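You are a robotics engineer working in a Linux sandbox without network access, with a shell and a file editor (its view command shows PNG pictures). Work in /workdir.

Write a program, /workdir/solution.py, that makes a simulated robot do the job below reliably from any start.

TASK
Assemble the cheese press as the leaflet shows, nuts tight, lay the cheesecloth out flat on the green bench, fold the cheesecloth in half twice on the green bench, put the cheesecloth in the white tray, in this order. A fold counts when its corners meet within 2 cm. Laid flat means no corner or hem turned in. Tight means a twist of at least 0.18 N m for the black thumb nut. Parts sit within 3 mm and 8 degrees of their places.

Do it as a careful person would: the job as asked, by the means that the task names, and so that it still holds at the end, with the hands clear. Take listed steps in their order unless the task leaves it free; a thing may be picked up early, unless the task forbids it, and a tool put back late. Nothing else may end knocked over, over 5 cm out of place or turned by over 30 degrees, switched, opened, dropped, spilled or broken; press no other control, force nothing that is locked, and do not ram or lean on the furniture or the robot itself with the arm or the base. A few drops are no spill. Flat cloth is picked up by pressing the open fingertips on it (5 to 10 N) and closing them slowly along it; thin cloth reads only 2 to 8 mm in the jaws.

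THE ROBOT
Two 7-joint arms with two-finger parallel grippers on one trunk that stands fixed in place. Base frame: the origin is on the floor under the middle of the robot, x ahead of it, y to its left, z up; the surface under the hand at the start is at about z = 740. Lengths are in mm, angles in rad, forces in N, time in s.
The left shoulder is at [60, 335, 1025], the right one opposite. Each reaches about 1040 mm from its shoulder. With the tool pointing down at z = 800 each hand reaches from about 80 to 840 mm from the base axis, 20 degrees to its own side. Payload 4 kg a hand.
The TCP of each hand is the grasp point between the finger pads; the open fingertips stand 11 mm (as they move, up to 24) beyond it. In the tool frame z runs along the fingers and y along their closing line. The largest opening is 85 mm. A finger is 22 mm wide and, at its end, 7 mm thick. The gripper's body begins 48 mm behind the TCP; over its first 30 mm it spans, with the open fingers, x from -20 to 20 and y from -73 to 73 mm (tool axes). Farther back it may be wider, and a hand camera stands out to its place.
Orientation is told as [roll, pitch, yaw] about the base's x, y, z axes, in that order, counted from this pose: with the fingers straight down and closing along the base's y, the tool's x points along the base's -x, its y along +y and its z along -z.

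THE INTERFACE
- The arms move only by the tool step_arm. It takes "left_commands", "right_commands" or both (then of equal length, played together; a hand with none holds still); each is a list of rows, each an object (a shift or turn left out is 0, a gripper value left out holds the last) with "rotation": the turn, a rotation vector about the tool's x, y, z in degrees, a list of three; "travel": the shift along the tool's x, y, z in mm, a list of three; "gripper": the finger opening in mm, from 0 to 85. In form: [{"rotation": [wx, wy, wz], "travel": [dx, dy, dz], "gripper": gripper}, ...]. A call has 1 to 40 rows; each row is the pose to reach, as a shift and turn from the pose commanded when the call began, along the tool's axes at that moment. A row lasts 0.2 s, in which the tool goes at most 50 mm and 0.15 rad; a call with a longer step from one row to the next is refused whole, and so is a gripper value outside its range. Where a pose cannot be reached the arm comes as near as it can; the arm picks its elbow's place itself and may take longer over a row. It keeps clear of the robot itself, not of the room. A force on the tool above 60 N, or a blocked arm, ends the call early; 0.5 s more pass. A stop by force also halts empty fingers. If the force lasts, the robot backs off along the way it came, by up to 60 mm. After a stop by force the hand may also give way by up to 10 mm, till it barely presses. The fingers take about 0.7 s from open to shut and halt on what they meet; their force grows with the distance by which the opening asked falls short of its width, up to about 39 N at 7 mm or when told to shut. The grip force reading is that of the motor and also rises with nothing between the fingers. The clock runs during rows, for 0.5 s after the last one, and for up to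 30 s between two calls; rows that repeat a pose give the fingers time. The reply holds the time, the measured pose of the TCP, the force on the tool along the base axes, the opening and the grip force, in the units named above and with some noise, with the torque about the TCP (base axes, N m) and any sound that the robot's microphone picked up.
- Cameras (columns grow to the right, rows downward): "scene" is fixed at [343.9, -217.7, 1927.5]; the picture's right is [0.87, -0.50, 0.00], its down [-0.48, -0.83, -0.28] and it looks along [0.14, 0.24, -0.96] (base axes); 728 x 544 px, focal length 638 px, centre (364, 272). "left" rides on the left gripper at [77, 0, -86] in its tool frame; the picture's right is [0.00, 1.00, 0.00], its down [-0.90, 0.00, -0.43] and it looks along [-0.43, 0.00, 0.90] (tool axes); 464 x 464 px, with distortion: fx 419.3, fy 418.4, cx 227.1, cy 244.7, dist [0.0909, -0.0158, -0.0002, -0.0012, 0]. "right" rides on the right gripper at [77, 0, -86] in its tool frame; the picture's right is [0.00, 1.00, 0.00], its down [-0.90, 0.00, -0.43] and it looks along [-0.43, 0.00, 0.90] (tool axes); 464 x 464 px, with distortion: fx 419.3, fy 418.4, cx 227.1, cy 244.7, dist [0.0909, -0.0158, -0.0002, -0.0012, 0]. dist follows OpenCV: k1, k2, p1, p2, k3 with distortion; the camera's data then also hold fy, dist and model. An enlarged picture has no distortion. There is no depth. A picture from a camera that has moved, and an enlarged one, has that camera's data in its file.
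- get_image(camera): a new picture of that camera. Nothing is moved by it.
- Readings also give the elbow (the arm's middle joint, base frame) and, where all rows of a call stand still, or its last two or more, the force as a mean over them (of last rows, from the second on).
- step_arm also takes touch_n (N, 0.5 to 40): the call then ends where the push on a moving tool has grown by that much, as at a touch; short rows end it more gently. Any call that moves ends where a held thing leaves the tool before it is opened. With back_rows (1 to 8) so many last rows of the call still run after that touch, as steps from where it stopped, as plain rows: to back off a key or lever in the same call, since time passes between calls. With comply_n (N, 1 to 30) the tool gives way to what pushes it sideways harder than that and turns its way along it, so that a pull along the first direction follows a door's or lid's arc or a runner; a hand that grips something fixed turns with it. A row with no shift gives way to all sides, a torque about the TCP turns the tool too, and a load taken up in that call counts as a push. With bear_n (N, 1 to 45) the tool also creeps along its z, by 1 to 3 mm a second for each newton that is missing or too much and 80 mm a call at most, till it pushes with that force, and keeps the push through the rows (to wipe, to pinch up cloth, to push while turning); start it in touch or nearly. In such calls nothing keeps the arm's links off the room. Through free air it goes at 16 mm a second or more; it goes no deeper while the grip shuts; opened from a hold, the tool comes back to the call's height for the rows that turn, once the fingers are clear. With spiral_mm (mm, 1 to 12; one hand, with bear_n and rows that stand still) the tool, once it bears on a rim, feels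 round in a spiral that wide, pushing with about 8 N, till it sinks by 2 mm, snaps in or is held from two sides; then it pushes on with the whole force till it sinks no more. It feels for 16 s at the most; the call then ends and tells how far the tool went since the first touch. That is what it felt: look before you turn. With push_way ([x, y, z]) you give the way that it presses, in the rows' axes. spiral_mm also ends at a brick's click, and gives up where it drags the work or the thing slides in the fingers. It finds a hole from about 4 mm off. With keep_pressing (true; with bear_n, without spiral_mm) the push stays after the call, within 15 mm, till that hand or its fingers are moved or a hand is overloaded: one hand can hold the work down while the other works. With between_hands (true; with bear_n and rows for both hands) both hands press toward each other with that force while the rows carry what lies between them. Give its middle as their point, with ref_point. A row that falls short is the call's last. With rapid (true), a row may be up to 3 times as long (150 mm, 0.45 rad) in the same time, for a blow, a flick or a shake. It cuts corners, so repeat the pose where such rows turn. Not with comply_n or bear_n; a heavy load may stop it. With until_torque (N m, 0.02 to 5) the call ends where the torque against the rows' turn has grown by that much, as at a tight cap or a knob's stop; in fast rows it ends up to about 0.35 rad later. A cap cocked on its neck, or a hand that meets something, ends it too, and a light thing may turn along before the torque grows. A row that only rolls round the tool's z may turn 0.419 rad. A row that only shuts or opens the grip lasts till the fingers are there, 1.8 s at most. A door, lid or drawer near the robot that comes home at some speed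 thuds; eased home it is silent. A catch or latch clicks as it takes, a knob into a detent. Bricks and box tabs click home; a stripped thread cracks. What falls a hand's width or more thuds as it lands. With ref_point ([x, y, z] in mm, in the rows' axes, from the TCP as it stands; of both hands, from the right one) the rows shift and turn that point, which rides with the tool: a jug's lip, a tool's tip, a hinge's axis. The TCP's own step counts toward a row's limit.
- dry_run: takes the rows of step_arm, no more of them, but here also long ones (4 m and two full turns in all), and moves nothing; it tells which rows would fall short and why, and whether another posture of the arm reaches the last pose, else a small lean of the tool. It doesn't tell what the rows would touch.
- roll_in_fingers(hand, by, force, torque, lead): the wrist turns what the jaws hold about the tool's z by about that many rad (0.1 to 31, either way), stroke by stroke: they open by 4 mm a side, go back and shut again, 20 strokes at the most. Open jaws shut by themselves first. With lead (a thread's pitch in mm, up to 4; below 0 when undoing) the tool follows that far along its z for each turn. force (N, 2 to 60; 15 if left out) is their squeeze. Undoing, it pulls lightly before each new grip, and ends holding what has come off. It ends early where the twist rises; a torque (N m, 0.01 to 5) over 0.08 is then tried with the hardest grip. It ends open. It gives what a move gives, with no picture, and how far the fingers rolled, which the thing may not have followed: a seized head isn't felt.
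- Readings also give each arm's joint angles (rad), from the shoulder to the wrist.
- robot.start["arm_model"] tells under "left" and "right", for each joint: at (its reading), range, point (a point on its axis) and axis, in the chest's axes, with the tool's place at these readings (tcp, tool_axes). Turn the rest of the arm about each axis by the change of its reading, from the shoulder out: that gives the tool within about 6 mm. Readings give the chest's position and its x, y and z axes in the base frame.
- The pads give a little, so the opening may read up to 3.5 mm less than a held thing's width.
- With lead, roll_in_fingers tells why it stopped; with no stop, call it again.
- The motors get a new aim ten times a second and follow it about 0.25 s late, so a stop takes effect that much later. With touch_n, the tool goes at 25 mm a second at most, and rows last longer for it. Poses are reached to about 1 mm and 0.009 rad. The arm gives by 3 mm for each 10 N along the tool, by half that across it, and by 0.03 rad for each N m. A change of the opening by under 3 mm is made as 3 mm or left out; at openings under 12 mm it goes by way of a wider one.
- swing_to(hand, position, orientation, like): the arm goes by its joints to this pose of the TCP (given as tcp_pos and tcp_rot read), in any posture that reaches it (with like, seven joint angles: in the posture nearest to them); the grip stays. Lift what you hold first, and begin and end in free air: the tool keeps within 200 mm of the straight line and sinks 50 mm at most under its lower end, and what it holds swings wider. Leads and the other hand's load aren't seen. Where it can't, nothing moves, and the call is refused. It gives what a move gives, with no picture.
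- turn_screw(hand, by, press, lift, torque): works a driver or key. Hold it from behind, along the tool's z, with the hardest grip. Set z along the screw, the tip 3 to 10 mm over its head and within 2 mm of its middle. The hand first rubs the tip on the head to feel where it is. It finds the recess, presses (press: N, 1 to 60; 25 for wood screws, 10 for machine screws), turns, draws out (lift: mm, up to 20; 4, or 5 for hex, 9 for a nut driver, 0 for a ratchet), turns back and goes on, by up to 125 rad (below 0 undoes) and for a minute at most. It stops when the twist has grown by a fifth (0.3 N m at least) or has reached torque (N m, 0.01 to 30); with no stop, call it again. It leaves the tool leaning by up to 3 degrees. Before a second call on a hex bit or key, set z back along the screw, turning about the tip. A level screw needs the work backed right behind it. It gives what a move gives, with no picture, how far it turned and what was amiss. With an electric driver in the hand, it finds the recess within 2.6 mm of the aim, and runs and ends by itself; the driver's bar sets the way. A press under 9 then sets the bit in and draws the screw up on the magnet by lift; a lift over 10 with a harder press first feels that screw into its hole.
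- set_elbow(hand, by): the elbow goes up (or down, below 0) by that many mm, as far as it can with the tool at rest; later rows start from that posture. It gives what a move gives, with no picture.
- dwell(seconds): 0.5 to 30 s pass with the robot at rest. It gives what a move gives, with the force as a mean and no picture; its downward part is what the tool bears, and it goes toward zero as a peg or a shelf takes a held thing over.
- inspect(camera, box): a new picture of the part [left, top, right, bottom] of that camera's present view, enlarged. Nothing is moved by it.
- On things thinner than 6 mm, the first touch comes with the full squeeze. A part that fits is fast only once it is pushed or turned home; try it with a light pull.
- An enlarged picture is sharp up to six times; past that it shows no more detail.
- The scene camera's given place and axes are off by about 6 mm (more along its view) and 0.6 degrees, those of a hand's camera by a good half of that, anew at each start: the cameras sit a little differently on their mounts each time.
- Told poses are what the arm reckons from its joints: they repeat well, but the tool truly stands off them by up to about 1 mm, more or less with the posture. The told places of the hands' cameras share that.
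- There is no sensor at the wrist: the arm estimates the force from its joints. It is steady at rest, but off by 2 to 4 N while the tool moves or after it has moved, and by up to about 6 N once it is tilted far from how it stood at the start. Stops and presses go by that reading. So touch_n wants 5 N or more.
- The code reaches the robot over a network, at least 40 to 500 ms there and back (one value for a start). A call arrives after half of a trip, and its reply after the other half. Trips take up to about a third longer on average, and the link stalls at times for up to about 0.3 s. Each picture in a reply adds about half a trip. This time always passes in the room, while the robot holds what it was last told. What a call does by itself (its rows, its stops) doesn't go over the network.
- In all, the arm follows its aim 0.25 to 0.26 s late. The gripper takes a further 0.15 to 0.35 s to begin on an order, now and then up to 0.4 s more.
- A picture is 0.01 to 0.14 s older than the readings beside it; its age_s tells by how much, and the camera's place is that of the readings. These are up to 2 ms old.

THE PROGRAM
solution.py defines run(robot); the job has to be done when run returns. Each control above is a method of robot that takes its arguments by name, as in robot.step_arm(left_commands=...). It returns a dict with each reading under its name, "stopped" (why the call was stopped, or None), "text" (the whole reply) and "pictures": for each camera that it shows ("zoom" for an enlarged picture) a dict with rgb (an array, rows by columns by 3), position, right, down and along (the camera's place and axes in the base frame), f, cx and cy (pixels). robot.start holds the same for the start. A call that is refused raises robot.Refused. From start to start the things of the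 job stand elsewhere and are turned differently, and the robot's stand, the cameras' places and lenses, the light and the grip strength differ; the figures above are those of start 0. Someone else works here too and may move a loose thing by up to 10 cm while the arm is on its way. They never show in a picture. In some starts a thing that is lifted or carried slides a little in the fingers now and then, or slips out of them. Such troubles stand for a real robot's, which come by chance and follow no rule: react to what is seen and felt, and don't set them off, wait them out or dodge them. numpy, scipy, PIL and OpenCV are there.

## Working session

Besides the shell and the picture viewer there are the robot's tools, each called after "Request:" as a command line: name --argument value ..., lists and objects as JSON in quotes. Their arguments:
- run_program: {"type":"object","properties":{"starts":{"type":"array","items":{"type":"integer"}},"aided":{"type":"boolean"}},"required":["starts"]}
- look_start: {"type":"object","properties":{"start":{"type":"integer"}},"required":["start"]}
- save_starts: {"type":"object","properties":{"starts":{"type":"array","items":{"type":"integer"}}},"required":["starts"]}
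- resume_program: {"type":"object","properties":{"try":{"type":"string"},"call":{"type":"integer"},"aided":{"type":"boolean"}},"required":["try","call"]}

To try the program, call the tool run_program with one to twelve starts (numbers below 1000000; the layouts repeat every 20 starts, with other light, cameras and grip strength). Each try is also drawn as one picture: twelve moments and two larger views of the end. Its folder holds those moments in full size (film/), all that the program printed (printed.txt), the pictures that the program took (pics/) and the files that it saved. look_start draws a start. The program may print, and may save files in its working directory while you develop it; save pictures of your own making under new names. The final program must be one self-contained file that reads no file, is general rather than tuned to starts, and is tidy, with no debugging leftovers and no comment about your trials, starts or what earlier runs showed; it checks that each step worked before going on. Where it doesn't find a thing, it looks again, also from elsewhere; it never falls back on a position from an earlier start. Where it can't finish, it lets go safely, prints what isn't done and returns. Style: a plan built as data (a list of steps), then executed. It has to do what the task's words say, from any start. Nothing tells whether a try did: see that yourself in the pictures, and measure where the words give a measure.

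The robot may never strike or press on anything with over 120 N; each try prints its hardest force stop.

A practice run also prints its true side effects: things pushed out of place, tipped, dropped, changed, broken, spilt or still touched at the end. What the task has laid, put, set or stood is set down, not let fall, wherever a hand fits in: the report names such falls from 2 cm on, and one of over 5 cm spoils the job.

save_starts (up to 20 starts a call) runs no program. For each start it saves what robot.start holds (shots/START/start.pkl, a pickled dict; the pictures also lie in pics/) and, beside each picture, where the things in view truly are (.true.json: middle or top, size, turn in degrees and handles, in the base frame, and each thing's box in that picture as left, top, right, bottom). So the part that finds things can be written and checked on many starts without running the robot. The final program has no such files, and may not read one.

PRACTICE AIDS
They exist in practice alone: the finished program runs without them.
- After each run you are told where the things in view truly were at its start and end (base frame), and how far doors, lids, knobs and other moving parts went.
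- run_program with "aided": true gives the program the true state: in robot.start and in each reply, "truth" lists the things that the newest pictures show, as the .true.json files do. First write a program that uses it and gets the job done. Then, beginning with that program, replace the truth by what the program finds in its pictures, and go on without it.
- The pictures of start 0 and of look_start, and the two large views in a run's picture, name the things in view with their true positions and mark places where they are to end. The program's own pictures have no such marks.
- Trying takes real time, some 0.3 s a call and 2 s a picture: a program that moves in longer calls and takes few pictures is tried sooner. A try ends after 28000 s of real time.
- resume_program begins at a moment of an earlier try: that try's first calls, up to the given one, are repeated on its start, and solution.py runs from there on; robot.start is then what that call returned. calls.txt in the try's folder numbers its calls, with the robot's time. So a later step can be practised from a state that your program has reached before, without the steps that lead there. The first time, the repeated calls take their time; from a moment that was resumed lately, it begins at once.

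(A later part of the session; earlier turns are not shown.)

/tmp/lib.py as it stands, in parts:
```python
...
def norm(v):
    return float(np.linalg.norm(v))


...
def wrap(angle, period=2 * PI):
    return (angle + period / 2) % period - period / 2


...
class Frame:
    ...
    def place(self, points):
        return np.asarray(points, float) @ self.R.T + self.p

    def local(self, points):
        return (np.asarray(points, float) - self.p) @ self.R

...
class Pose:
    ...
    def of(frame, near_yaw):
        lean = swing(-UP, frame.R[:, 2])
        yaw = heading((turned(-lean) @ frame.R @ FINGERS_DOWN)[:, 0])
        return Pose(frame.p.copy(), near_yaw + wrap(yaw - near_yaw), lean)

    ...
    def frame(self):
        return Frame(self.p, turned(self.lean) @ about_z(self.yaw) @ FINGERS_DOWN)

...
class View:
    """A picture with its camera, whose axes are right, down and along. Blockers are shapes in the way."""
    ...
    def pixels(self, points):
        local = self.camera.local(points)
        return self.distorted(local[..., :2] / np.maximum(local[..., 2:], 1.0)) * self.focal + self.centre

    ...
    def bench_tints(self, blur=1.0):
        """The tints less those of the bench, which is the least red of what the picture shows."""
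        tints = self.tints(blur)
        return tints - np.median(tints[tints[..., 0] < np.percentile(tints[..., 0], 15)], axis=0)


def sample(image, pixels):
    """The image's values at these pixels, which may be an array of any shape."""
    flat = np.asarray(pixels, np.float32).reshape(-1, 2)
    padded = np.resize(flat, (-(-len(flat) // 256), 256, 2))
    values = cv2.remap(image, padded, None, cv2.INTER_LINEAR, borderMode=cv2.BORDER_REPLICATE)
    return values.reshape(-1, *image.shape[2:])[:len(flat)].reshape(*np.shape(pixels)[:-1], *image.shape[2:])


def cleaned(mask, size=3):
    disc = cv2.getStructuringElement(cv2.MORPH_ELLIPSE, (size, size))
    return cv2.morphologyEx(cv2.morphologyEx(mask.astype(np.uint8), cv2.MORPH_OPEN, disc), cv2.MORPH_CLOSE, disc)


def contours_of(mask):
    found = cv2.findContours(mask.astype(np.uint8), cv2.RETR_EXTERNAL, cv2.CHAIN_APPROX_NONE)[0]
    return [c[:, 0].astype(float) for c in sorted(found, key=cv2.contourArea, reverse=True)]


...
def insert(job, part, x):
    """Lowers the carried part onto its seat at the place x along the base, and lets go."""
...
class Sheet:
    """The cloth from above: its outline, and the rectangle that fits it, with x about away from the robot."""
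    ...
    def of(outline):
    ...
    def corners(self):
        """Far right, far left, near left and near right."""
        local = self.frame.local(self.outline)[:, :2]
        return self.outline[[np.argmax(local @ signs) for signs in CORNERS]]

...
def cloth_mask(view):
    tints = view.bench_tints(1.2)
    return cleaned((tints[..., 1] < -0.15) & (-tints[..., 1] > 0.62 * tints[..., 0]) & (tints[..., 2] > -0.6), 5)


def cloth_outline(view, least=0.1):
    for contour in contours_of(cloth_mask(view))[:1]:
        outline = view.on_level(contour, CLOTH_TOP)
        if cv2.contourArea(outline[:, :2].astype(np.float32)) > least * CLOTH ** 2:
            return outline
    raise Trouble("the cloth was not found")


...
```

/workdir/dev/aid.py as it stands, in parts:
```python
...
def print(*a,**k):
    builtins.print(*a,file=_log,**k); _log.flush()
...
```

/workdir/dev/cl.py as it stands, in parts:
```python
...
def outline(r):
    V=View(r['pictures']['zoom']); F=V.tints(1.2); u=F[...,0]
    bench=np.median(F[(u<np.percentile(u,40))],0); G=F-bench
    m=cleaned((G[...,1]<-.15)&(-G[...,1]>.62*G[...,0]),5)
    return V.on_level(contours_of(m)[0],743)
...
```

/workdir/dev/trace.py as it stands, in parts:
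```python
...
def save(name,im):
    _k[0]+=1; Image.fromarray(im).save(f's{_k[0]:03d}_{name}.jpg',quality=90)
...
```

```bash
cd /workdir && cat dev/[1-5][0-9]_*.py > /tmp/lib.py && cat > /tmp/m2.py <<'EOF'
import sys,glob,pickle; sys.path.insert(0,'/tmp')
from lib import *
from PIL import Image, ImageDraw
def near_mask(view):
    tints = view.bench_tints(1.2)
    sure = cloth_mask(view)
    sure = cv2.morphologyEx(sure, cv2.MORPH_OPEN, np.ones((25,25),np.uint8))
    rim = cv2.dilate(sure, cv2.getStructuringElement(cv2.MORPH_ELLIPSE,(41,41)))>0
    return cleaned(rim & (tints[...,0]>0.15) & (tints[...,1]<-0.05)&(tints[...,2]>-0.6),5)
fs=[f for d in sorted(glob.glob('runs/06[13]_*')) for f in sorted(glob.glob(d+'/*sight.pkl'))[-1:]]
fs+=[f for d in sorted(glob.glob('runs/063_*')) for f in sorted(glob.glob(d+'/*sight.pkl'))[:1]]
W=Image.new('RGB',(1750,1400))
for k,f in enumerate(fs[:20]):
    pic,*_=pickle.load(open(f,'rb')); v=View(pic); m=cloth_mask(v); im=v.rgb.copy()
    for c in contours_of(m): cv2.polylines(im,[c.astype(np.int32)],True,(255,0,255),1)
    for c in contours_of(near_mask(v)): cv2.polylines(im,[c.astype(np.int32)],True,(255,0,0),1)
    i=Image.fromarray(im).resize((350,350)); ImageDraw.Draw(i).text((3,3),f[5:],fill='red'); W.paste(i,(k%5*350,k//5*350))
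W.save('v/a.png')
EOF
python3 /tmp/m2.py
```

```text
(no output)
```

View /workdir/v/a.png

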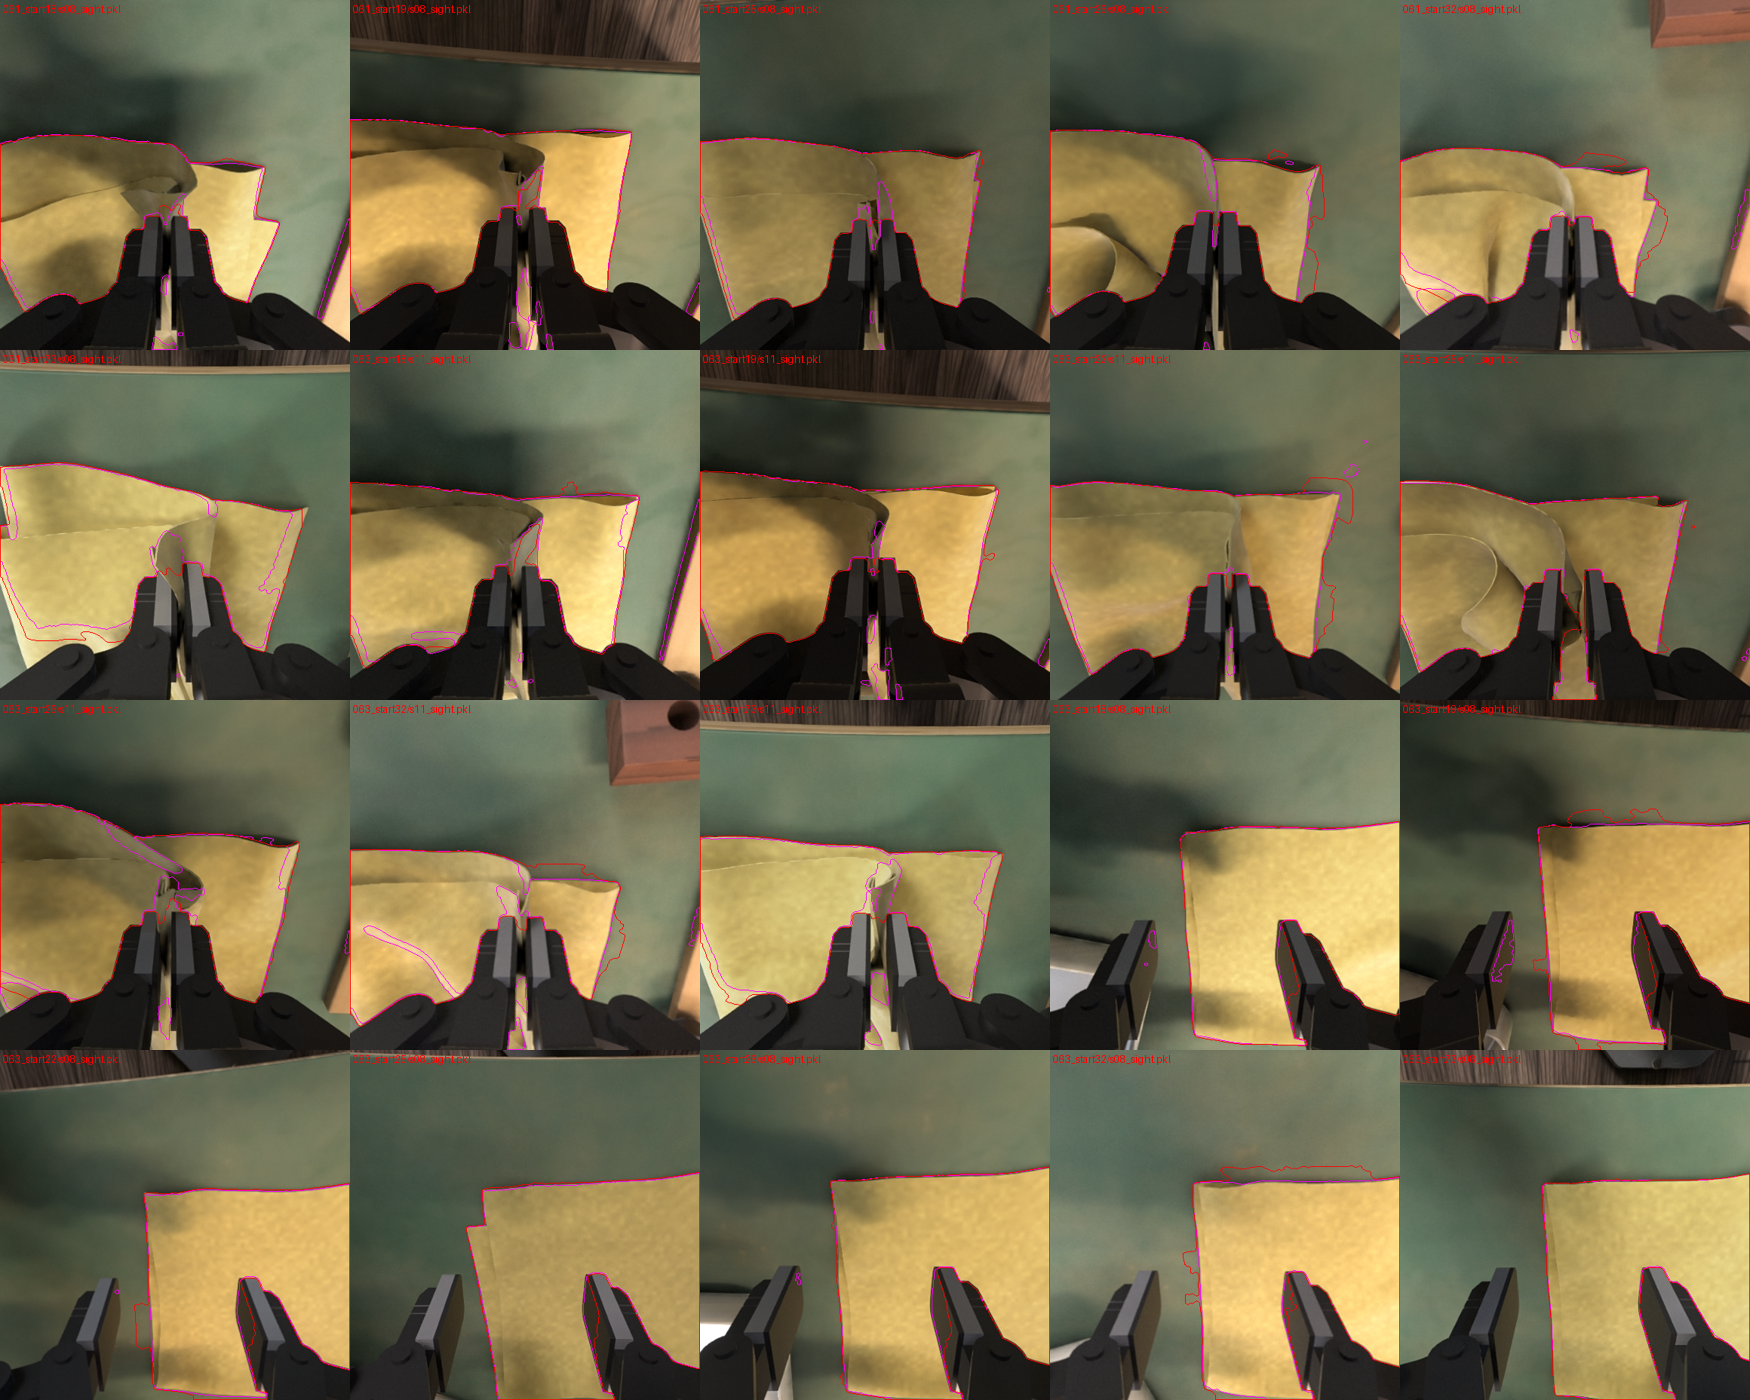

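```bash
cd /workdir && python3 - <<'EOF'
import re
s=open('/tmp/m2.py').read()
s=re.sub(r"def near_mask.*?\nfs=", '''def near_mask(view):
    tints = view.bench_tints(1.2)
    sure = cleaned(cloth_mask(view),25)>0
    cloth=np.median(tints[sure],axis=0)
    rim = ndimage.distance_transform_edt(~sure)<20
    print(cloth.round(2),end=' ')
    return cleaned(rim & ((cloth_mask(view)>0)|((tints[...,0]>0.7*cloth[0]) & (tints[...,1]<0.3*cloth[1])&(tints[...,2]>-0.3))),5)
fs=''', s, count=1, flags=re.S)
open('/tmp/m2.py','w').write(s)
EOF
python3 /tmp/m2.py
```

```text
[ 0.31 -0.35  0.81] [ 0.3  -0.35  1.1 ] [ 0.29 -0.32  0.56] [ 0.35 -0.41  0.62] [ 0.3  -0.34  0.47] [ 0.3  -0.28  0.46] [ 0.32 -0.33  1.12] [ 0.31 -0.38  1.19] [ 0.3  -0.33  0.5 ] [ 0.3  -0.31  0.46] [ 0.32 -0.35  0.65] [ 0.31 -0.35  0.54] [ 0.3  -0.27  0.46] [ 0.26 -0.31  1.11] [ 0.32 -0.35  1.21] [ 0.33 -0.33  0.95] [ 0.34 -0.31  0.6 ] [ 0.31 -0.36  0.92] [ 0.33 -0.36  0.59] [ 0.29 -0.31  0.49] 
```

View /workdir/v/a.png

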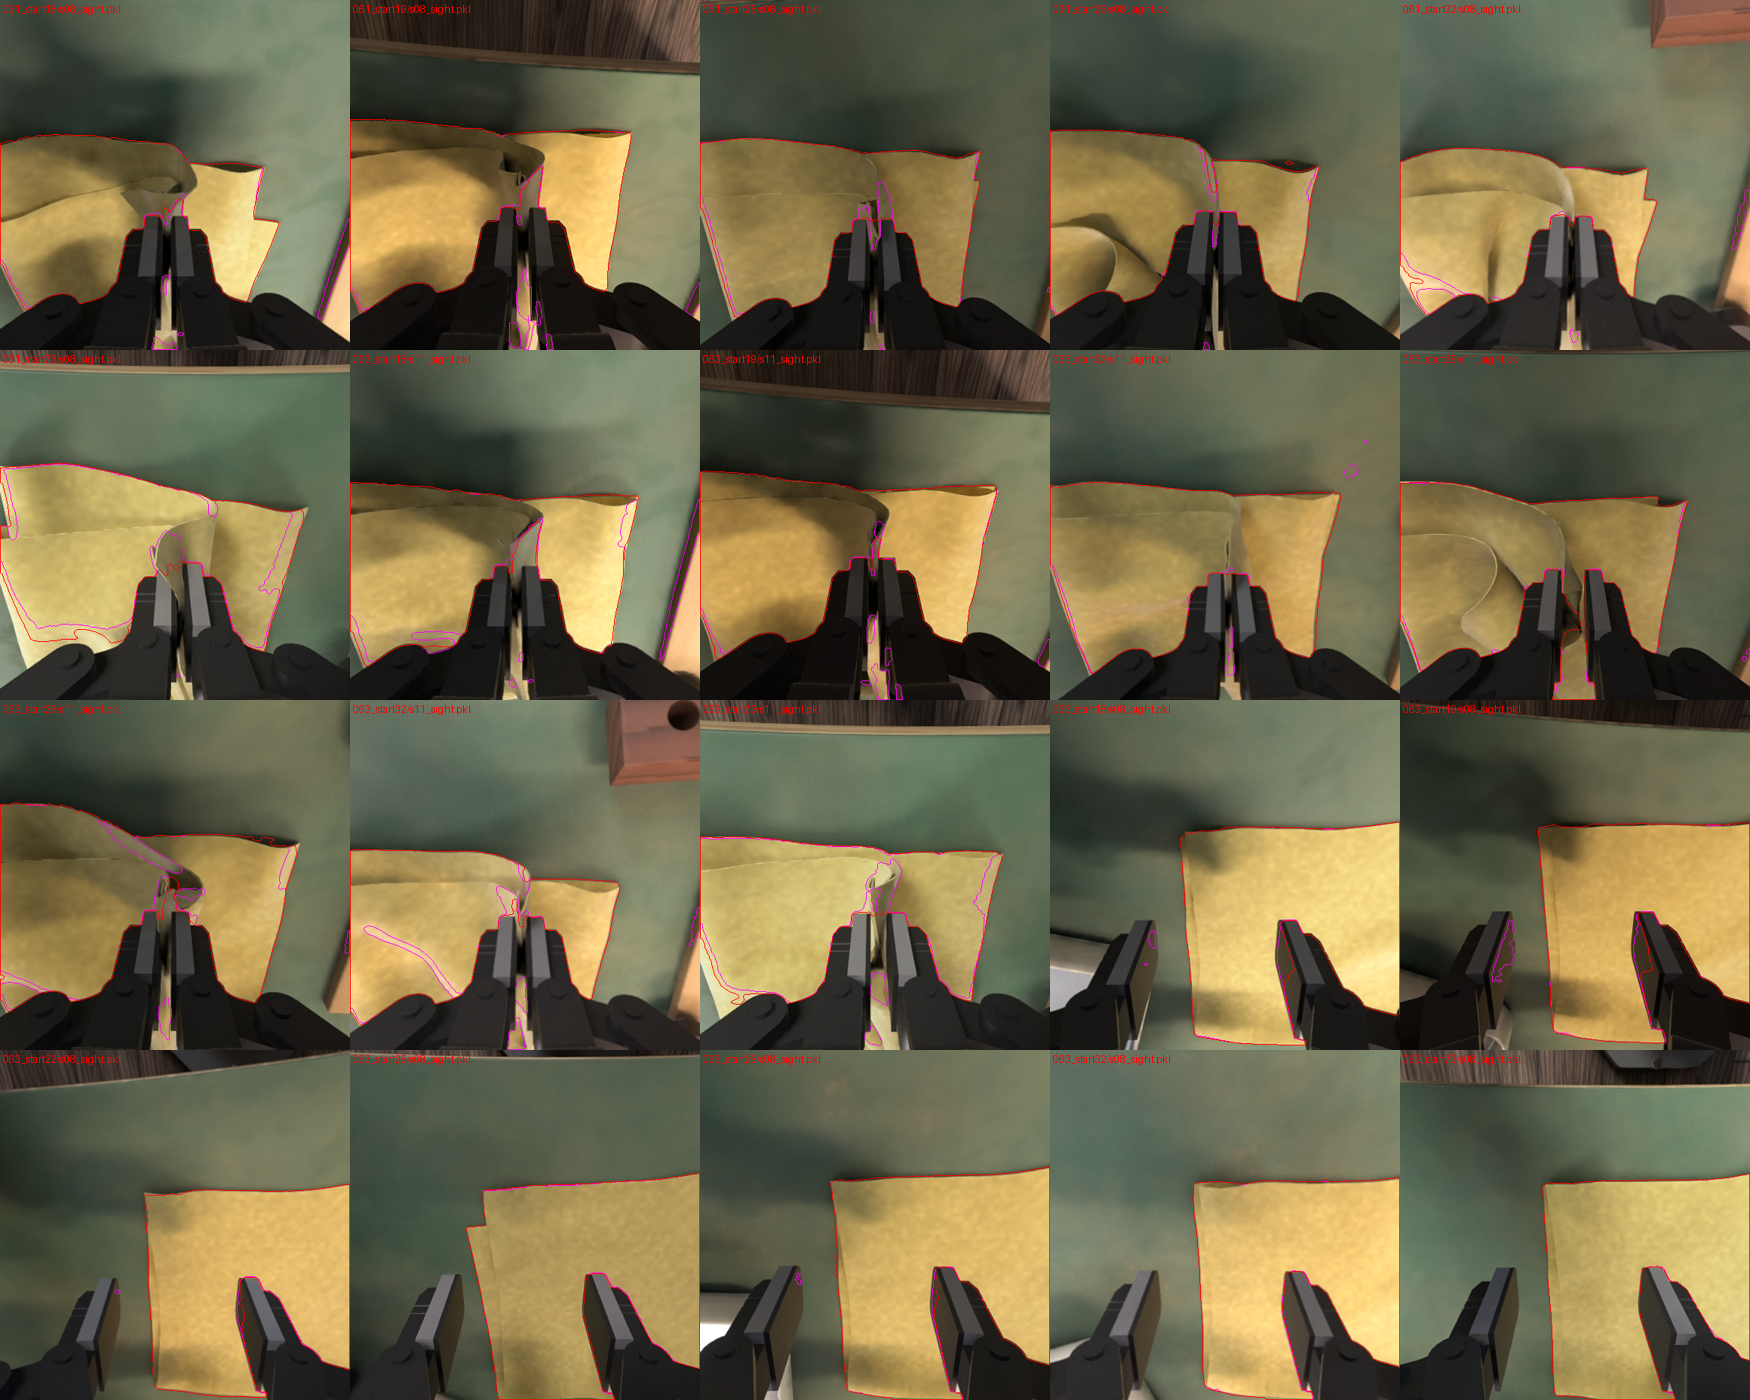

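```bash
cd /workdir && cat > /tmp/chk.py <<'EOF'
import sys,glob,pickle; sys.path.insert(0,'/tmp')
from lib import *
tag=sys.argv[1]
rows=[]
for d in sorted(glob.glob('runs/0[56][0-9]_*')):
    if d[5:8]<sys.argv[2]: continue
    fs=sorted(glob.glob(d+f'/*z{tag}.pkl'))
    if not fs: continue
    pic,mount,K=pickle.load(open(fs[0],'rb'))
    if pic is None: continue
    try: s=Sheet.of(cloth_outline(View(pic,mount)))
    except Trouble: continue
    L=s.frame.local(s.corners)[:,:2]; gaps=[(s.size/2-np.abs(l)) for l in L]
    out=s.frame.local(s.outline)[:,:2]
    over=(np.abs(out)-s.size/2).max(axis=0)
    hull=cv2.convexHull(out.astype(np.float32))
    dent=max(cv2.pointPolygonTest(hull,tuple(map(float,p)),True) for p in out[::2])
    if tag=='F1': m=max(norm((K[0]-K[3])[:2]),norm((K[1]-K[2])[:2]))
    elif tag=='F0': m=K[:,2].max()-740
    else: m=max(norm((a-b)[:2]) for a in K for b in K)
    rows.append((m,d[5:],s.size.round().astype(int),np.round([g.sum() for g in gaps]).astype(int),over.round().astype(int),round(dent,1),round(s.area/1000,1)))
for r in sorted(rows,key=lambda r:r[0]): print(round(r[0]),r[1].replace('_start',':'),*r[2:])
EOF
python3 /tmp/chk.py F1 056 | sed 's/\[ */[/g; s/  */ /g' | paste - - | column -t -s$'\t'
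```

```text
bash: column: command not found
```

```bash
cd /workdir && python3 /tmp/chk.py F0 060 | sed 's/\[ */[/g; s/  */ /g' | paste - - | column -t -s$'\t'; echo; python3 /tmp/chk.py F2 059 | sed 's/\[ */[/g; s/  */ /g' | paste - - | column -t -s$'\t'
```

```text
bash: column: command not found
bash: column: command not found
```

```bash
cd /workdir && python3 /tmp/chk.py F1 056 | sed 's/\[ */[/g; s/  */ /g' | paste - - ; echo;  python3 /tmp/chk.py F0 061 | sed 's/\[ */[/g; s/  */ /g' | paste - - ; echo; python3 /tmp/chk.py F2 060 | sed 's/\[ */[/g; s/  */ /g' | paste - - 
```

```text
2 059:32 [157 316] [-2 -4 5 2] [7 4] 8.5 49.9	2 063:22 [155 315] [3 -7 4 2] [7 6] 8.8 49.2
2 063:32 [158 318] [2 -5 6 0] [6 4] 8.1 50.3	3 061:19 [156 312] [-1 -7 6 4] [8 6] 12.5 48.8
3 063:73 [156 317] [1 -4 7 3] [7 4] 8.1 49.6	3 056:63 [157 317] [1 -5 5 7] [7 5] 8.1 49.9
3 062:32 [158 317] [1 -8 7 2] [7 4] 8.4 50.3	3 062:73 [157 317] [2 -8 7 4] [7 5] 7.5 49.8
4 063:18 [157 315] [3 -3 6 4] [6 5] 8.9 49.6	6 062:76 [156 315] [-3 -9 6 1] [6 6] 8.4 49.3
6 056:74 [154 313] [25 5 6 3] [6 6] 6.6 47.7	6 063:26 [156 311] [-1 9 4 4] [6 5] 6.8 48.3
6 056:94 [157 315] [3 -7 3 6] [6 5] 7.5 49.6	6 057:25 [154 318] [3 11 8 1] [7 3] 7.9 48.7
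7 062:60 [156 314] [6 -4 6 4] [7 6] 8.3 49.1	7 059:73 [153 313] [-4 6 11 -1] [7 7] 6.5 47.9
7 057:19 [156 318] [1 9 7 3] [7 5] 7.5 49.3	8 059:25 [156 314] [-1 -8 5 5] [6 6] 9.3 49.2
8 058:19 [154 312] [7 -7 2 -5] [7 6] 8.8 48.4	8 063:19 [155 315] [2 -7 5 0] [6 5] 9.1 49.1
9 061:25 [156 316] [-3 -1 8 7] [7 5] 7.6 49.2	9 061:22 [156 316] [-1 -9 6 4] [7 6] 8.4 49.5
10 062:26 [156 321] [-2 -4 7 10] [6 3] 8.4 50.0	10 058:26 [152 319] [1 13 12 2] [7 3] 7.1 48.3
11 057:32 [156 317] [1 8 6 0] [6 5] 7.5 49.3	13 059:26 [156 315] [-3 10 8 0] [6 6] 8.0 49.1
13 059:22 [157 316] [-3 -1 8 2] [7 6] 7.7 49.7	13 056:213 [155 320] [4 4 16 1] [7 5] 4.9 49.4
14 057:26 [153 320] [0 14 8 4] [8 4] 9.1 48.5	15 058:22 [155 320] [5 6 7 3] [4 6] 6.1 49.5
17 062:18 [159 314] [2 1 7 0] [7 6] 8.2 49.7	17 056:76 [155 315] [18 -7 5 5] [6 5] 7.1 48.6
18 058:73 [155 318] [1 13 8 7] [7 5] 8.0 49.2	21 061:73 [158 321] [7 10 5 12] [7 5] 6.8 50.4
21 062:74 [156 314] [9 -5 0 -1] [6 7] 7.9 49.1	25 061:32 [158 317] [-4 6 6 4] [6 6] 7.4 50.0
26 063:25 [153 319] [9 -6 5 11] [7 7] 9.7 48.9	33 059:18 [167 315] [11 -5 10 2] [6 8] 8.0 52.5
36 061:18 [166 317] [8 -7 10 3] [8 9] 10.6 52.5	37 058:18 [161 310] [9 -9 5 -11] [13 13] 20.9 50.3
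38 058:25 [148 309] [12 -1 9 -4] [8 7] 8.5 45.9	40 061:26 [163 324] [4 10 6 11] [7 6] 11.6 52.5
40 056:60 [167 323] [2 -1 13 10] [6 7] 12.7 53.6	46 057:73 [157 315] [-3 18 5 6] [7 6] 8.2 49.0
46 058:32 [162 327] [12 1 6 17] [7 12] 19.5 52.6	

1 061:18 [310 309] [-2 -4 15 -2] [5 7] 8.6 96.1	1 061:19 [310 308] [-8 -4 8 -1] [6 7] 9.4 95.8
1 061:22 [310 310] [-4 -1 10 -1] [6 7] 9.2 96.3	1 061:25 [310 310] [-6 -1 12 3] [6 6] 10.0 95.9
1 061:26 [312 312] [-2 -4 12 -2] [6 7] 9.8 97.5	1 061:73 [310 309] [-5 0 12 2] [6 7] 8.7 95.6
1 062:18 [310 310] [-2 -5 14 -1] [6 6] 8.8 96.1	1 062:26 [311 311] [-2 -4 10 -1] [6 6] 10.0 97.2
1 062:60 [310 310] [-4 -3 13 -1] [6 7] 9.7 96.5	1 062:73 [311 310] [-3 -2 7 0] [6 6] 9.4 96.6
1 062:74 [310 310] [-4 -3 14 -3] [6 7] 8.7 96.3	1 062:76 [310 308] [0 -8 12 -6] [7 10] 10.1 95.5
1 063:18 [310 309] [-2 -4 12 0] [6 6] 8.6 96.0	1 063:19 [309 309] [-9 -3 9 1] [8 6] 11.2 95.8
1 063:22 [309 309] [-3 -6 12 -3] [6 7] 9.9 95.9	1 063:25 [310 310] [-5 -2 9 0] [6 6] 9.7 96.2
1 063:26 [313 313] [-1 -4 13 -1] [6 7] 8.7 97.9	1 063:73 [310 309] [-4 -3 16 -2] [6 7] 9.7 95.8
2 061:32 [309 309] [-7 -7 10 -4] [7 9] 11.3 95.8	2 062:32 [310 310] [-7 -7 11 -3] [8 7] 12.0 96.7
2 063:32 [310 311] [-8 -5 8 -3] [9 7] 12.1 97.0	

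8 061:19 [162 154] [9 -2 5 1] [2 3] 4.0 24.9	10 063:73 [162 153] [8 5 7 3] [4 3] 5.6 24.5
13 063:22 [162 155] [15 13 19 0] [4 7] 8.1 25.0	14 063:19 [160 154] [7 -3 7 2] [2 4] 5.2 24.5
19 063:32 [161 156] [9 8 8 3] [4 4] 6.2 24.9	27 061:32 [159 140] [13 3 15 1] [6 9] 12.4 22.3
33 061:25 [164 159] [7 11 7 -3] [6 3] 6.4 26.0	34 063:25 [165 162] [15 13 2 8] [2 4] 7.0 26.3
35 063:18 [161 168] [7 7 3 6] [4 1] 9.1 26.8	38 061:73 [172 159] [9 12 7 3] [4 8] 15.8 27.0
40 061:18 [175 159] [10 16 3 0] [5 7] 15.4 27.9	46 063:26 [158 146] [15 13 12 1] [6 9] 9.4 23.2
179 061:26 [168 142] [14 13 8 -1] [7 7] 5.7 23.5	
```

```bash
cd /workdir && cat > /tmp/chk1.py <<'EOF'
import sys,glob,pickle; sys.path.insert(0,'/tmp')
from lib import *
from PIL import Image, ImageDraw
rows=[]
for d in sorted(glob.glob('runs/0[56][0-9]_*')):
    if d[5:8]<'056': continue
    fs=sorted(glob.glob(d+f'/*zF1.pkl'))
    if not fs: continue
    pic,mount,K=pickle.load(open(fs[0],'rb'))
    if pic is None: continue
    v=View(pic,mount)
    try: s=Sheet.of(cloth_outline(v))
    except Trouble: continue
    out=s.frame.local(s.outline)[:,:2]
    W=[np.ptp(out[(out[:,1]*sd>110)&(out[:,1]*sd<150),0]) for sd in(-1,1)]
    Ls=[np.ptp(out[(out[:,0]*sd>25),1]) for sd in(-1,1)]
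    m=max(norm((K[0]-K[3])[:2]),norm((K[1]-K[2])[:2]))
    I=lambda v:np.rint(v).astype(int).tolist()
    rows.append((m,d[5:],I((K[0]-K[3])@s.frame.R)[:2],I((K[1]-K[2])@s.frame.R)[:2],'W',I(W),'L',I(Ls),v,s))
rows.sort(key=lambda r:r[0])
for r in rows: print(round(r[0]),r[1].replace('_start',':'),*r[2:-2])
W=Image.new('RGB',(1800,1320))
for k,r in enumerate(rows[-16:]+rows[:2]):
    v,s=r[-2:]
    g=np.stack(np.meshgrid(np.arange(110,-110,-.5),np.arange(200,-200,-.5),0,indexing='ij'),-1)[:,:,0]
    im=sample(v.rgb,v.pixels(s.frame.place(g)))
    i=Image.fromarray(im).resize((600,330)); ImageDraw.Draw(i).text((3,3),f'{r[1]} {r[2]} {r[3]}',fill='white')
    if k<12: W.paste(i,(k%3*600,k//3*330))
W.save('v/a.png')
EOF
python3 /tmp/chk1.py | sed 's/, /,/g' | paste - -
```

```text
2 059:32 [2,0] [1,1] W [161,159] L [319,320]	2 063:22 [2,0] [1,2] W [158,160] L [315,321]
2 063:32 [-1,-2] [-1,-1] W [159,162] L [320,321]	3 061:19 [0,-3] [0,-3] W [161,161] L [319,312]
3 063:73 [1,-1] [0,-3] W [159,160] L [318,321]	3 056:63 [1,3] [2,3] W [159,161] L [318,322]
3 062:32 [-1,-3] [0,-2] W [160,163] L [320,320]	3 062:73 [2,-2] [1,-3] W [158,161] L [316,322]
4 063:18 [3,-3] [-1,0] W [160,159] L [315,320]	6 062:76 [4,4] [-1,2] W [160,160] L [318,321]
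6 056:74 [4,4] [3,5] W [150,155] L [321,316]	6 063:26 [3,2] [5,3] W [158,156] L [318,310]
6 056:94 [1,1] [-1,6] W [159,161] L [316,321]	6 057:25 [-1,-6] [4,-2] W [157,156] L [320,320]
7 062:60 [-6,3] [2,5] W [158,161] L [316,320]	7 059:73 [5,5] [4,2] W [160,148] L [316,321]
7 057:19 [1,-7] [7,-2] W [159,158] L [320,322]	8 059:25 [6,-5] [-3,3] W [160,161] L [315,321]
8 058:19 [-8,2] [-2,5] W [158,159] L [320,314]	8 063:19 [1,-8] [-2,-3] W [158,159] L [317,319]
9 061:25 [6,-4] [7,-4] W [160,155] L [318,323]	9 061:22 [9,-1] [5,-2] W [161,161] L [317,323]
10 062:26 [7,-7] [-5,-8] W [161,160] L [322,324]	10 058:26 [6,-8] [0,-5] W [161,144] L [323,320]
11 057:32 [1,-7] [-11,-1] W [161,152] L [323,319]	13 059:26 [4,9] [8,10] W [159,161] L [323,320]
13 059:22 [10,5] [13,3] W [161,157] L [319,324]	13 056:213 [4,-13] [-3,-7] W [159,148] L [323,325]
14 057:26 [3,-10] [11,-8] W [159,148] L [324,319]	15 058:22 [3,-7] [-14,-4] W [159,155] L [320,325]
17 062:18 [10,6] [16,4] W [161,160] L [320,319]	17 056:76 [17,-2] [-1,-1] W [143,161] L [319,319]
18 058:73 [3,-4] [18,-2] W [161,157] L [319,323]	21 061:73 [10,-8] [18,-10] W [158,160] L [322,326]
21 062:74 [-19,8] [-1,8] W [159,159] L [323,317]	25 061:32 [2,1] [24,5] W [160,162] L [319,325]
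26 063:25 [23,-12] [-3,-13] W [154,160] L [326,322]	33 059:18 [14,14] [30,12] W [159,173] L [327,317]
36 061:18 [2,19] [34,14] W [160,175] L [331,316]	37 058:18 [6,-15] [-35,-12] W [161,179] L [328,314]
38 058:25 [8,4] [38,5] W [141,149] L [319,319]	40 061:26 [39,-11] [13,-15] W [162,160] L [330,329]
40 056:60 [37,-17] [-2,-14] W [175,161] L [329,327]	46 057:73 [2,4] [46,2] W [160,156] L [318,321]
46 058:32 [41,-22] [-1,-22] W [158,162] L [338,332]	
```

View /workdir/v/a.png

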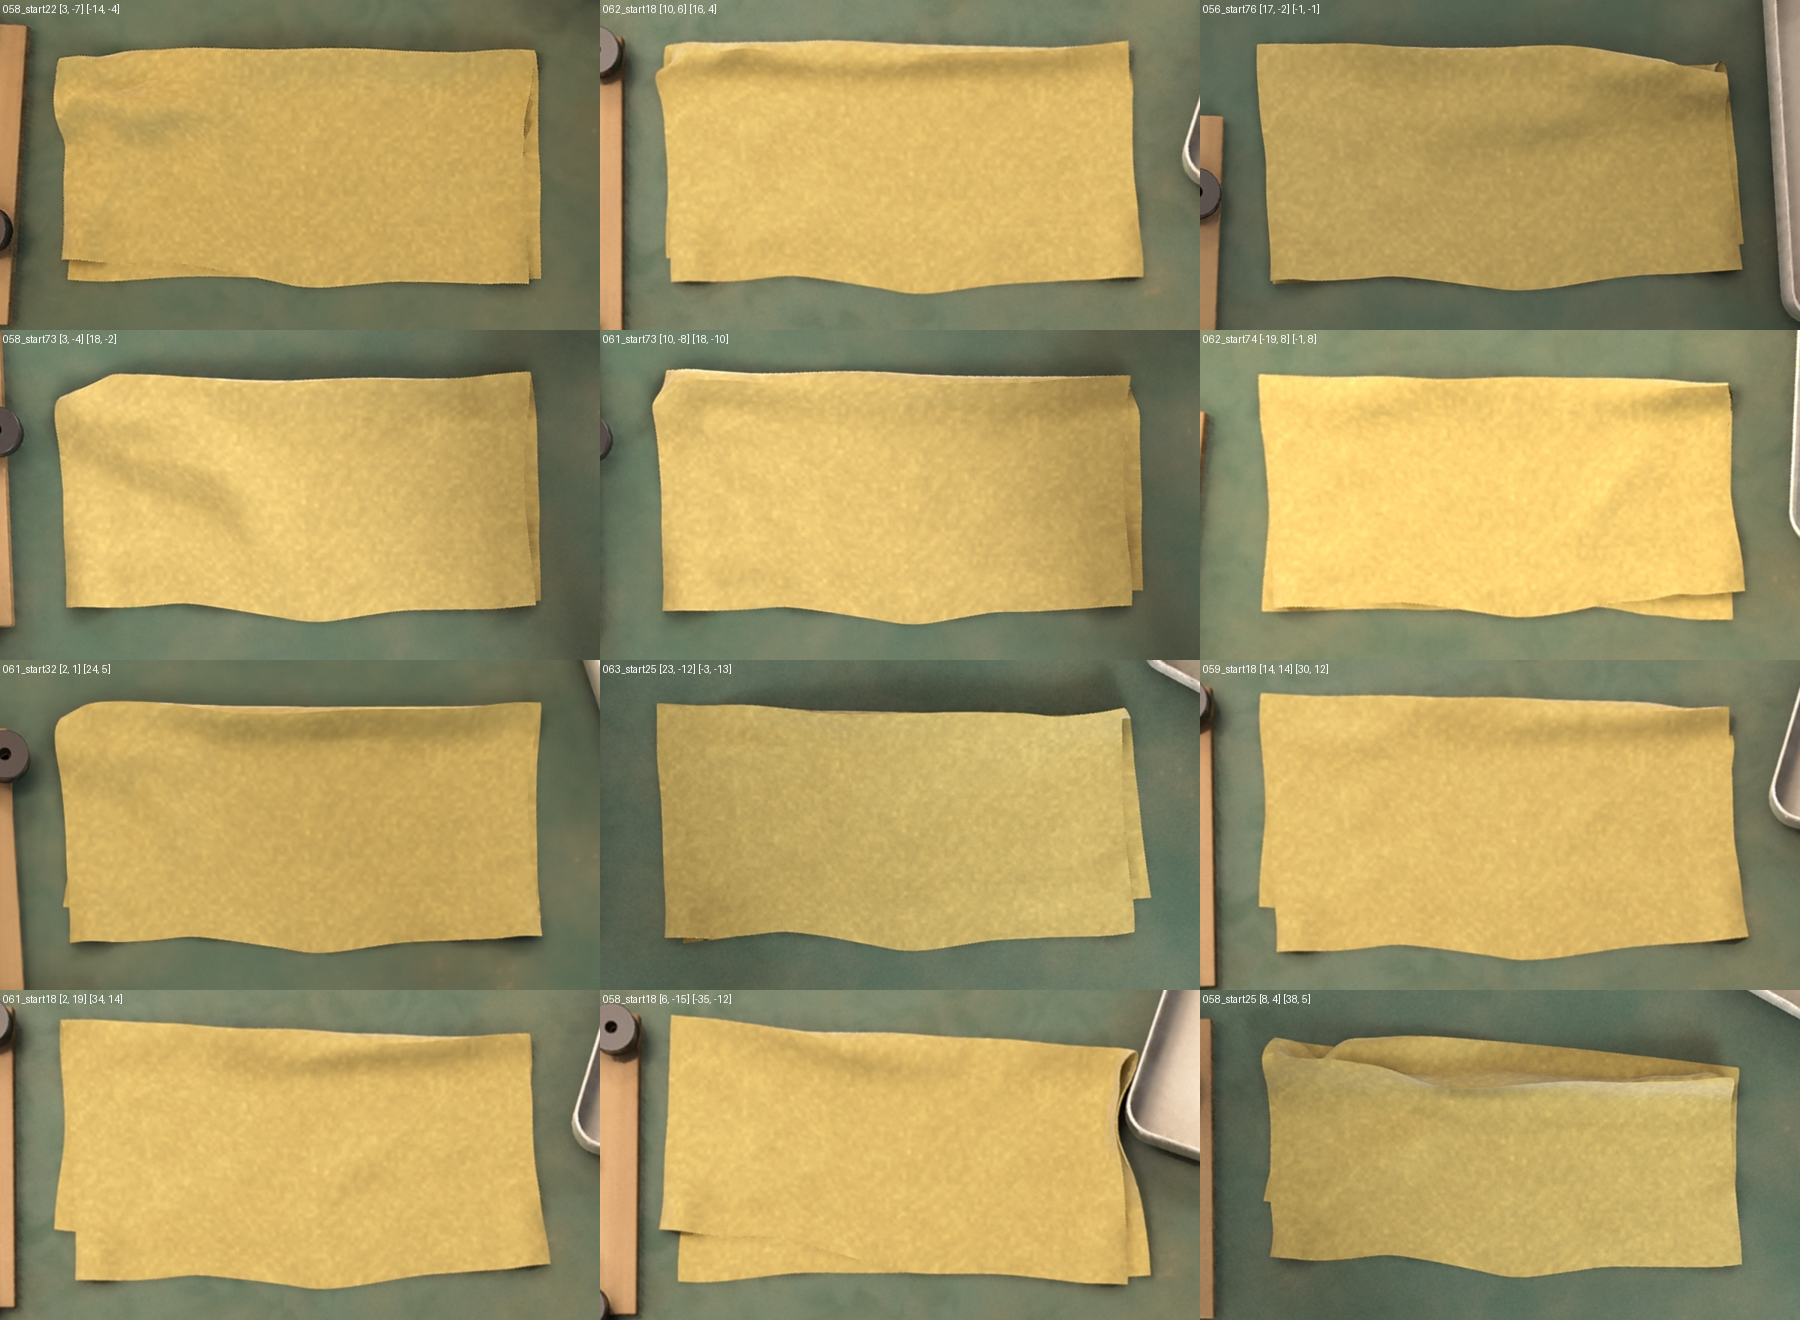

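```bash
cd /workdir && cat > /tmp/chk2.py <<'EOF'
import sys,glob,pickle; sys.path.insert(0,'/tmp')
from lib import *
def notch(s,corner):
    line=ndimage.gaussian_filter1d(s.outline[:,:2],1.5,axis=0,mode='wrap')
    n=round(3/np.linalg.norm(np.diff(line,axis=0),axis=1).mean())
    a,b=line-np.roll(line,n,0),np.roll(line,-n,0)-line
    bend=wrap(np.arctan2(b[:,1],b[:,0])-np.arctan2(a[:,1],a[:,0]))
    bend*=np.sign(bend.sum())
    near=np.linalg.norm(line-corner[:2],axis=1)<55
    tips=line[near&(bend>TH)&(bend==ndimage.maximum_filter1d(bend,2*n+1,mode='wrap'))]
    return round(max((norm(p-q) for p in tips for q in tips),default=0))
tag=sys.argv[1]
rows=[]
for d in sorted(glob.glob('runs/0[56][0-9]_*')):
    if d[5:8]<sys.argv[2]: continue
    fs=sorted(glob.glob(d+f'/*z{tag}.pkl'))
    if not fs: continue
    pic,mount,K=pickle.load(open(fs[0],'rb'))
    if pic is None: continue
    v=View(pic,mount)
    try: s=Sheet.of(cloth_outline(v))
    except Trouble: continue
    m=(round(norm((K[1]-K[2])[:2])),round(norm((K[0]-K[3])[:2]))) if tag=='F1' else (round(max(norm((a-b)[:2]) for a in K for b in K)),)
    r=[]
    for TH in (0.45,0.6): r.append([notch(s,c) for c in s.corners[2:4 if tag=='F1' else 3]])
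    rows.append((max(m),d[5:].replace('_start',':'),m,r))
for r in sorted(rows): print(*r[1:])
EOF
python3 /tmp/chk2.py F1 056 | sed 's/, /,/g' | paste - - -;python3 /tmp/chk2.py F2 059 | sed 's/, /,/g' | paste - - -
```

```text
059:32 (1,2) [[0,0],[0,0]]	063:22 (2,2) [[0,0],[0,0]]	063:32 (1,2) [[0,0],[0,0]]
056:63 (3,3) [[0,0],[0,0]]	061:19 (3,3) [[0,0],[0,0]]	062:32 (2,3) [[0,0],[0,0]]
062:73 (3,3) [[0,0],[0,0]]	063:73 (3,1) [[0,0],[0,0]]	063:18 (1,4) [[0,0],[0,0]]
056:74 (6,6) [[0,0],[0,0]]	056:94 (6,1) [[0,0],[0,0]]	057:25 (4,6) [[0,0],[0,0]]
062:76 (2,6) [[0,0],[0,0]]	063:26 (6,4) [[8,0],[0,0]]	057:19 (7,7) [[0,0],[0,0]]
059:73 (4,7) [[0,0],[0,0]]	062:60 (5,7) [[0,0],[0,0]]	058:19 (5,8) [[13,8],[0,8]]
059:25 (4,8) [[0,10],[0,0]]	063:19 (4,8) [[9,0],[0,0]]	061:22 (5,9) [[0,0],[0,0]]
061:25 (9,8) [[0,10],[0,0]]	058:26 (5,10) [[0,11],[0,0]]	062:26 (9,10) [[10,10],[10,0]]
057:32 (11,7) [[12,0],[12,0]]	056:213 (8,13) [[0,14],[0,0]]	059:22 (13,11) [[0,0],[0,0]]
059:26 (13,10) [[13,0],[13,0]]	057:26 (14,10) [[0,0],[0,0]]	058:22 (15,8) [[0,0],[0,0]]
056:76 (1,17) [[0,0],[0,0]]	062:18 (17,12) [[0,0],[0,0]]	058:73 (18,5) [[0,0],[0,0]]
061:73 (21,13) [[0,14],[0,14]]	062:74 (8,21) [[0,19],[0,0]]	061:32 (25,2) [[25,0],[25,0]]
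063:25 (13,26) [[14,25],[14,25]]	059:18 (33,20) [[32,0],[32,0]]	061:18 (36,19) [[37,0],[37,0]]
058:18 (37,17) [[38,17],[38,17]]	058:25 (38,9) [[39,0],[39,0]]	056:60 (14,40) [[0,41],[0,0]]
061:26 (20,40) [[0,40],[0,0]]	057:73 (46,4) [[0,0],[0,0]]	058:32 (22,46) [[0,46],[0,46]]
061:19 (8,) [[0],[0]]	063:73 (10,) [[8],[0]]	063:22 (13,) [[10],[0]]
063:19 (14,) [[12],[12]]	059:26 (15,) [[7],[0]]	063:32 (19,) [[14],[0]]
059:22 (23,) [[22],[22]]	061:32 (27,) [[53],[28]]	059:32 (33,) [[19],[19]]
061:25 (33,) [[0],[0]]	063:25 (34,) [[24],[0]]	063:18 (35,) [[0],[0]]
059:73 (36,) [[19],[19]]	061:73 (38,) [[46],[46]]	061:18 (40,) [[0],[0]]
063:26 (46,) [[36],[36]]	059:18 (51,) [[8],[0]]	059:25 (128,) [[0],[0]]
061:26 (179,) [[45],[0]]		
```

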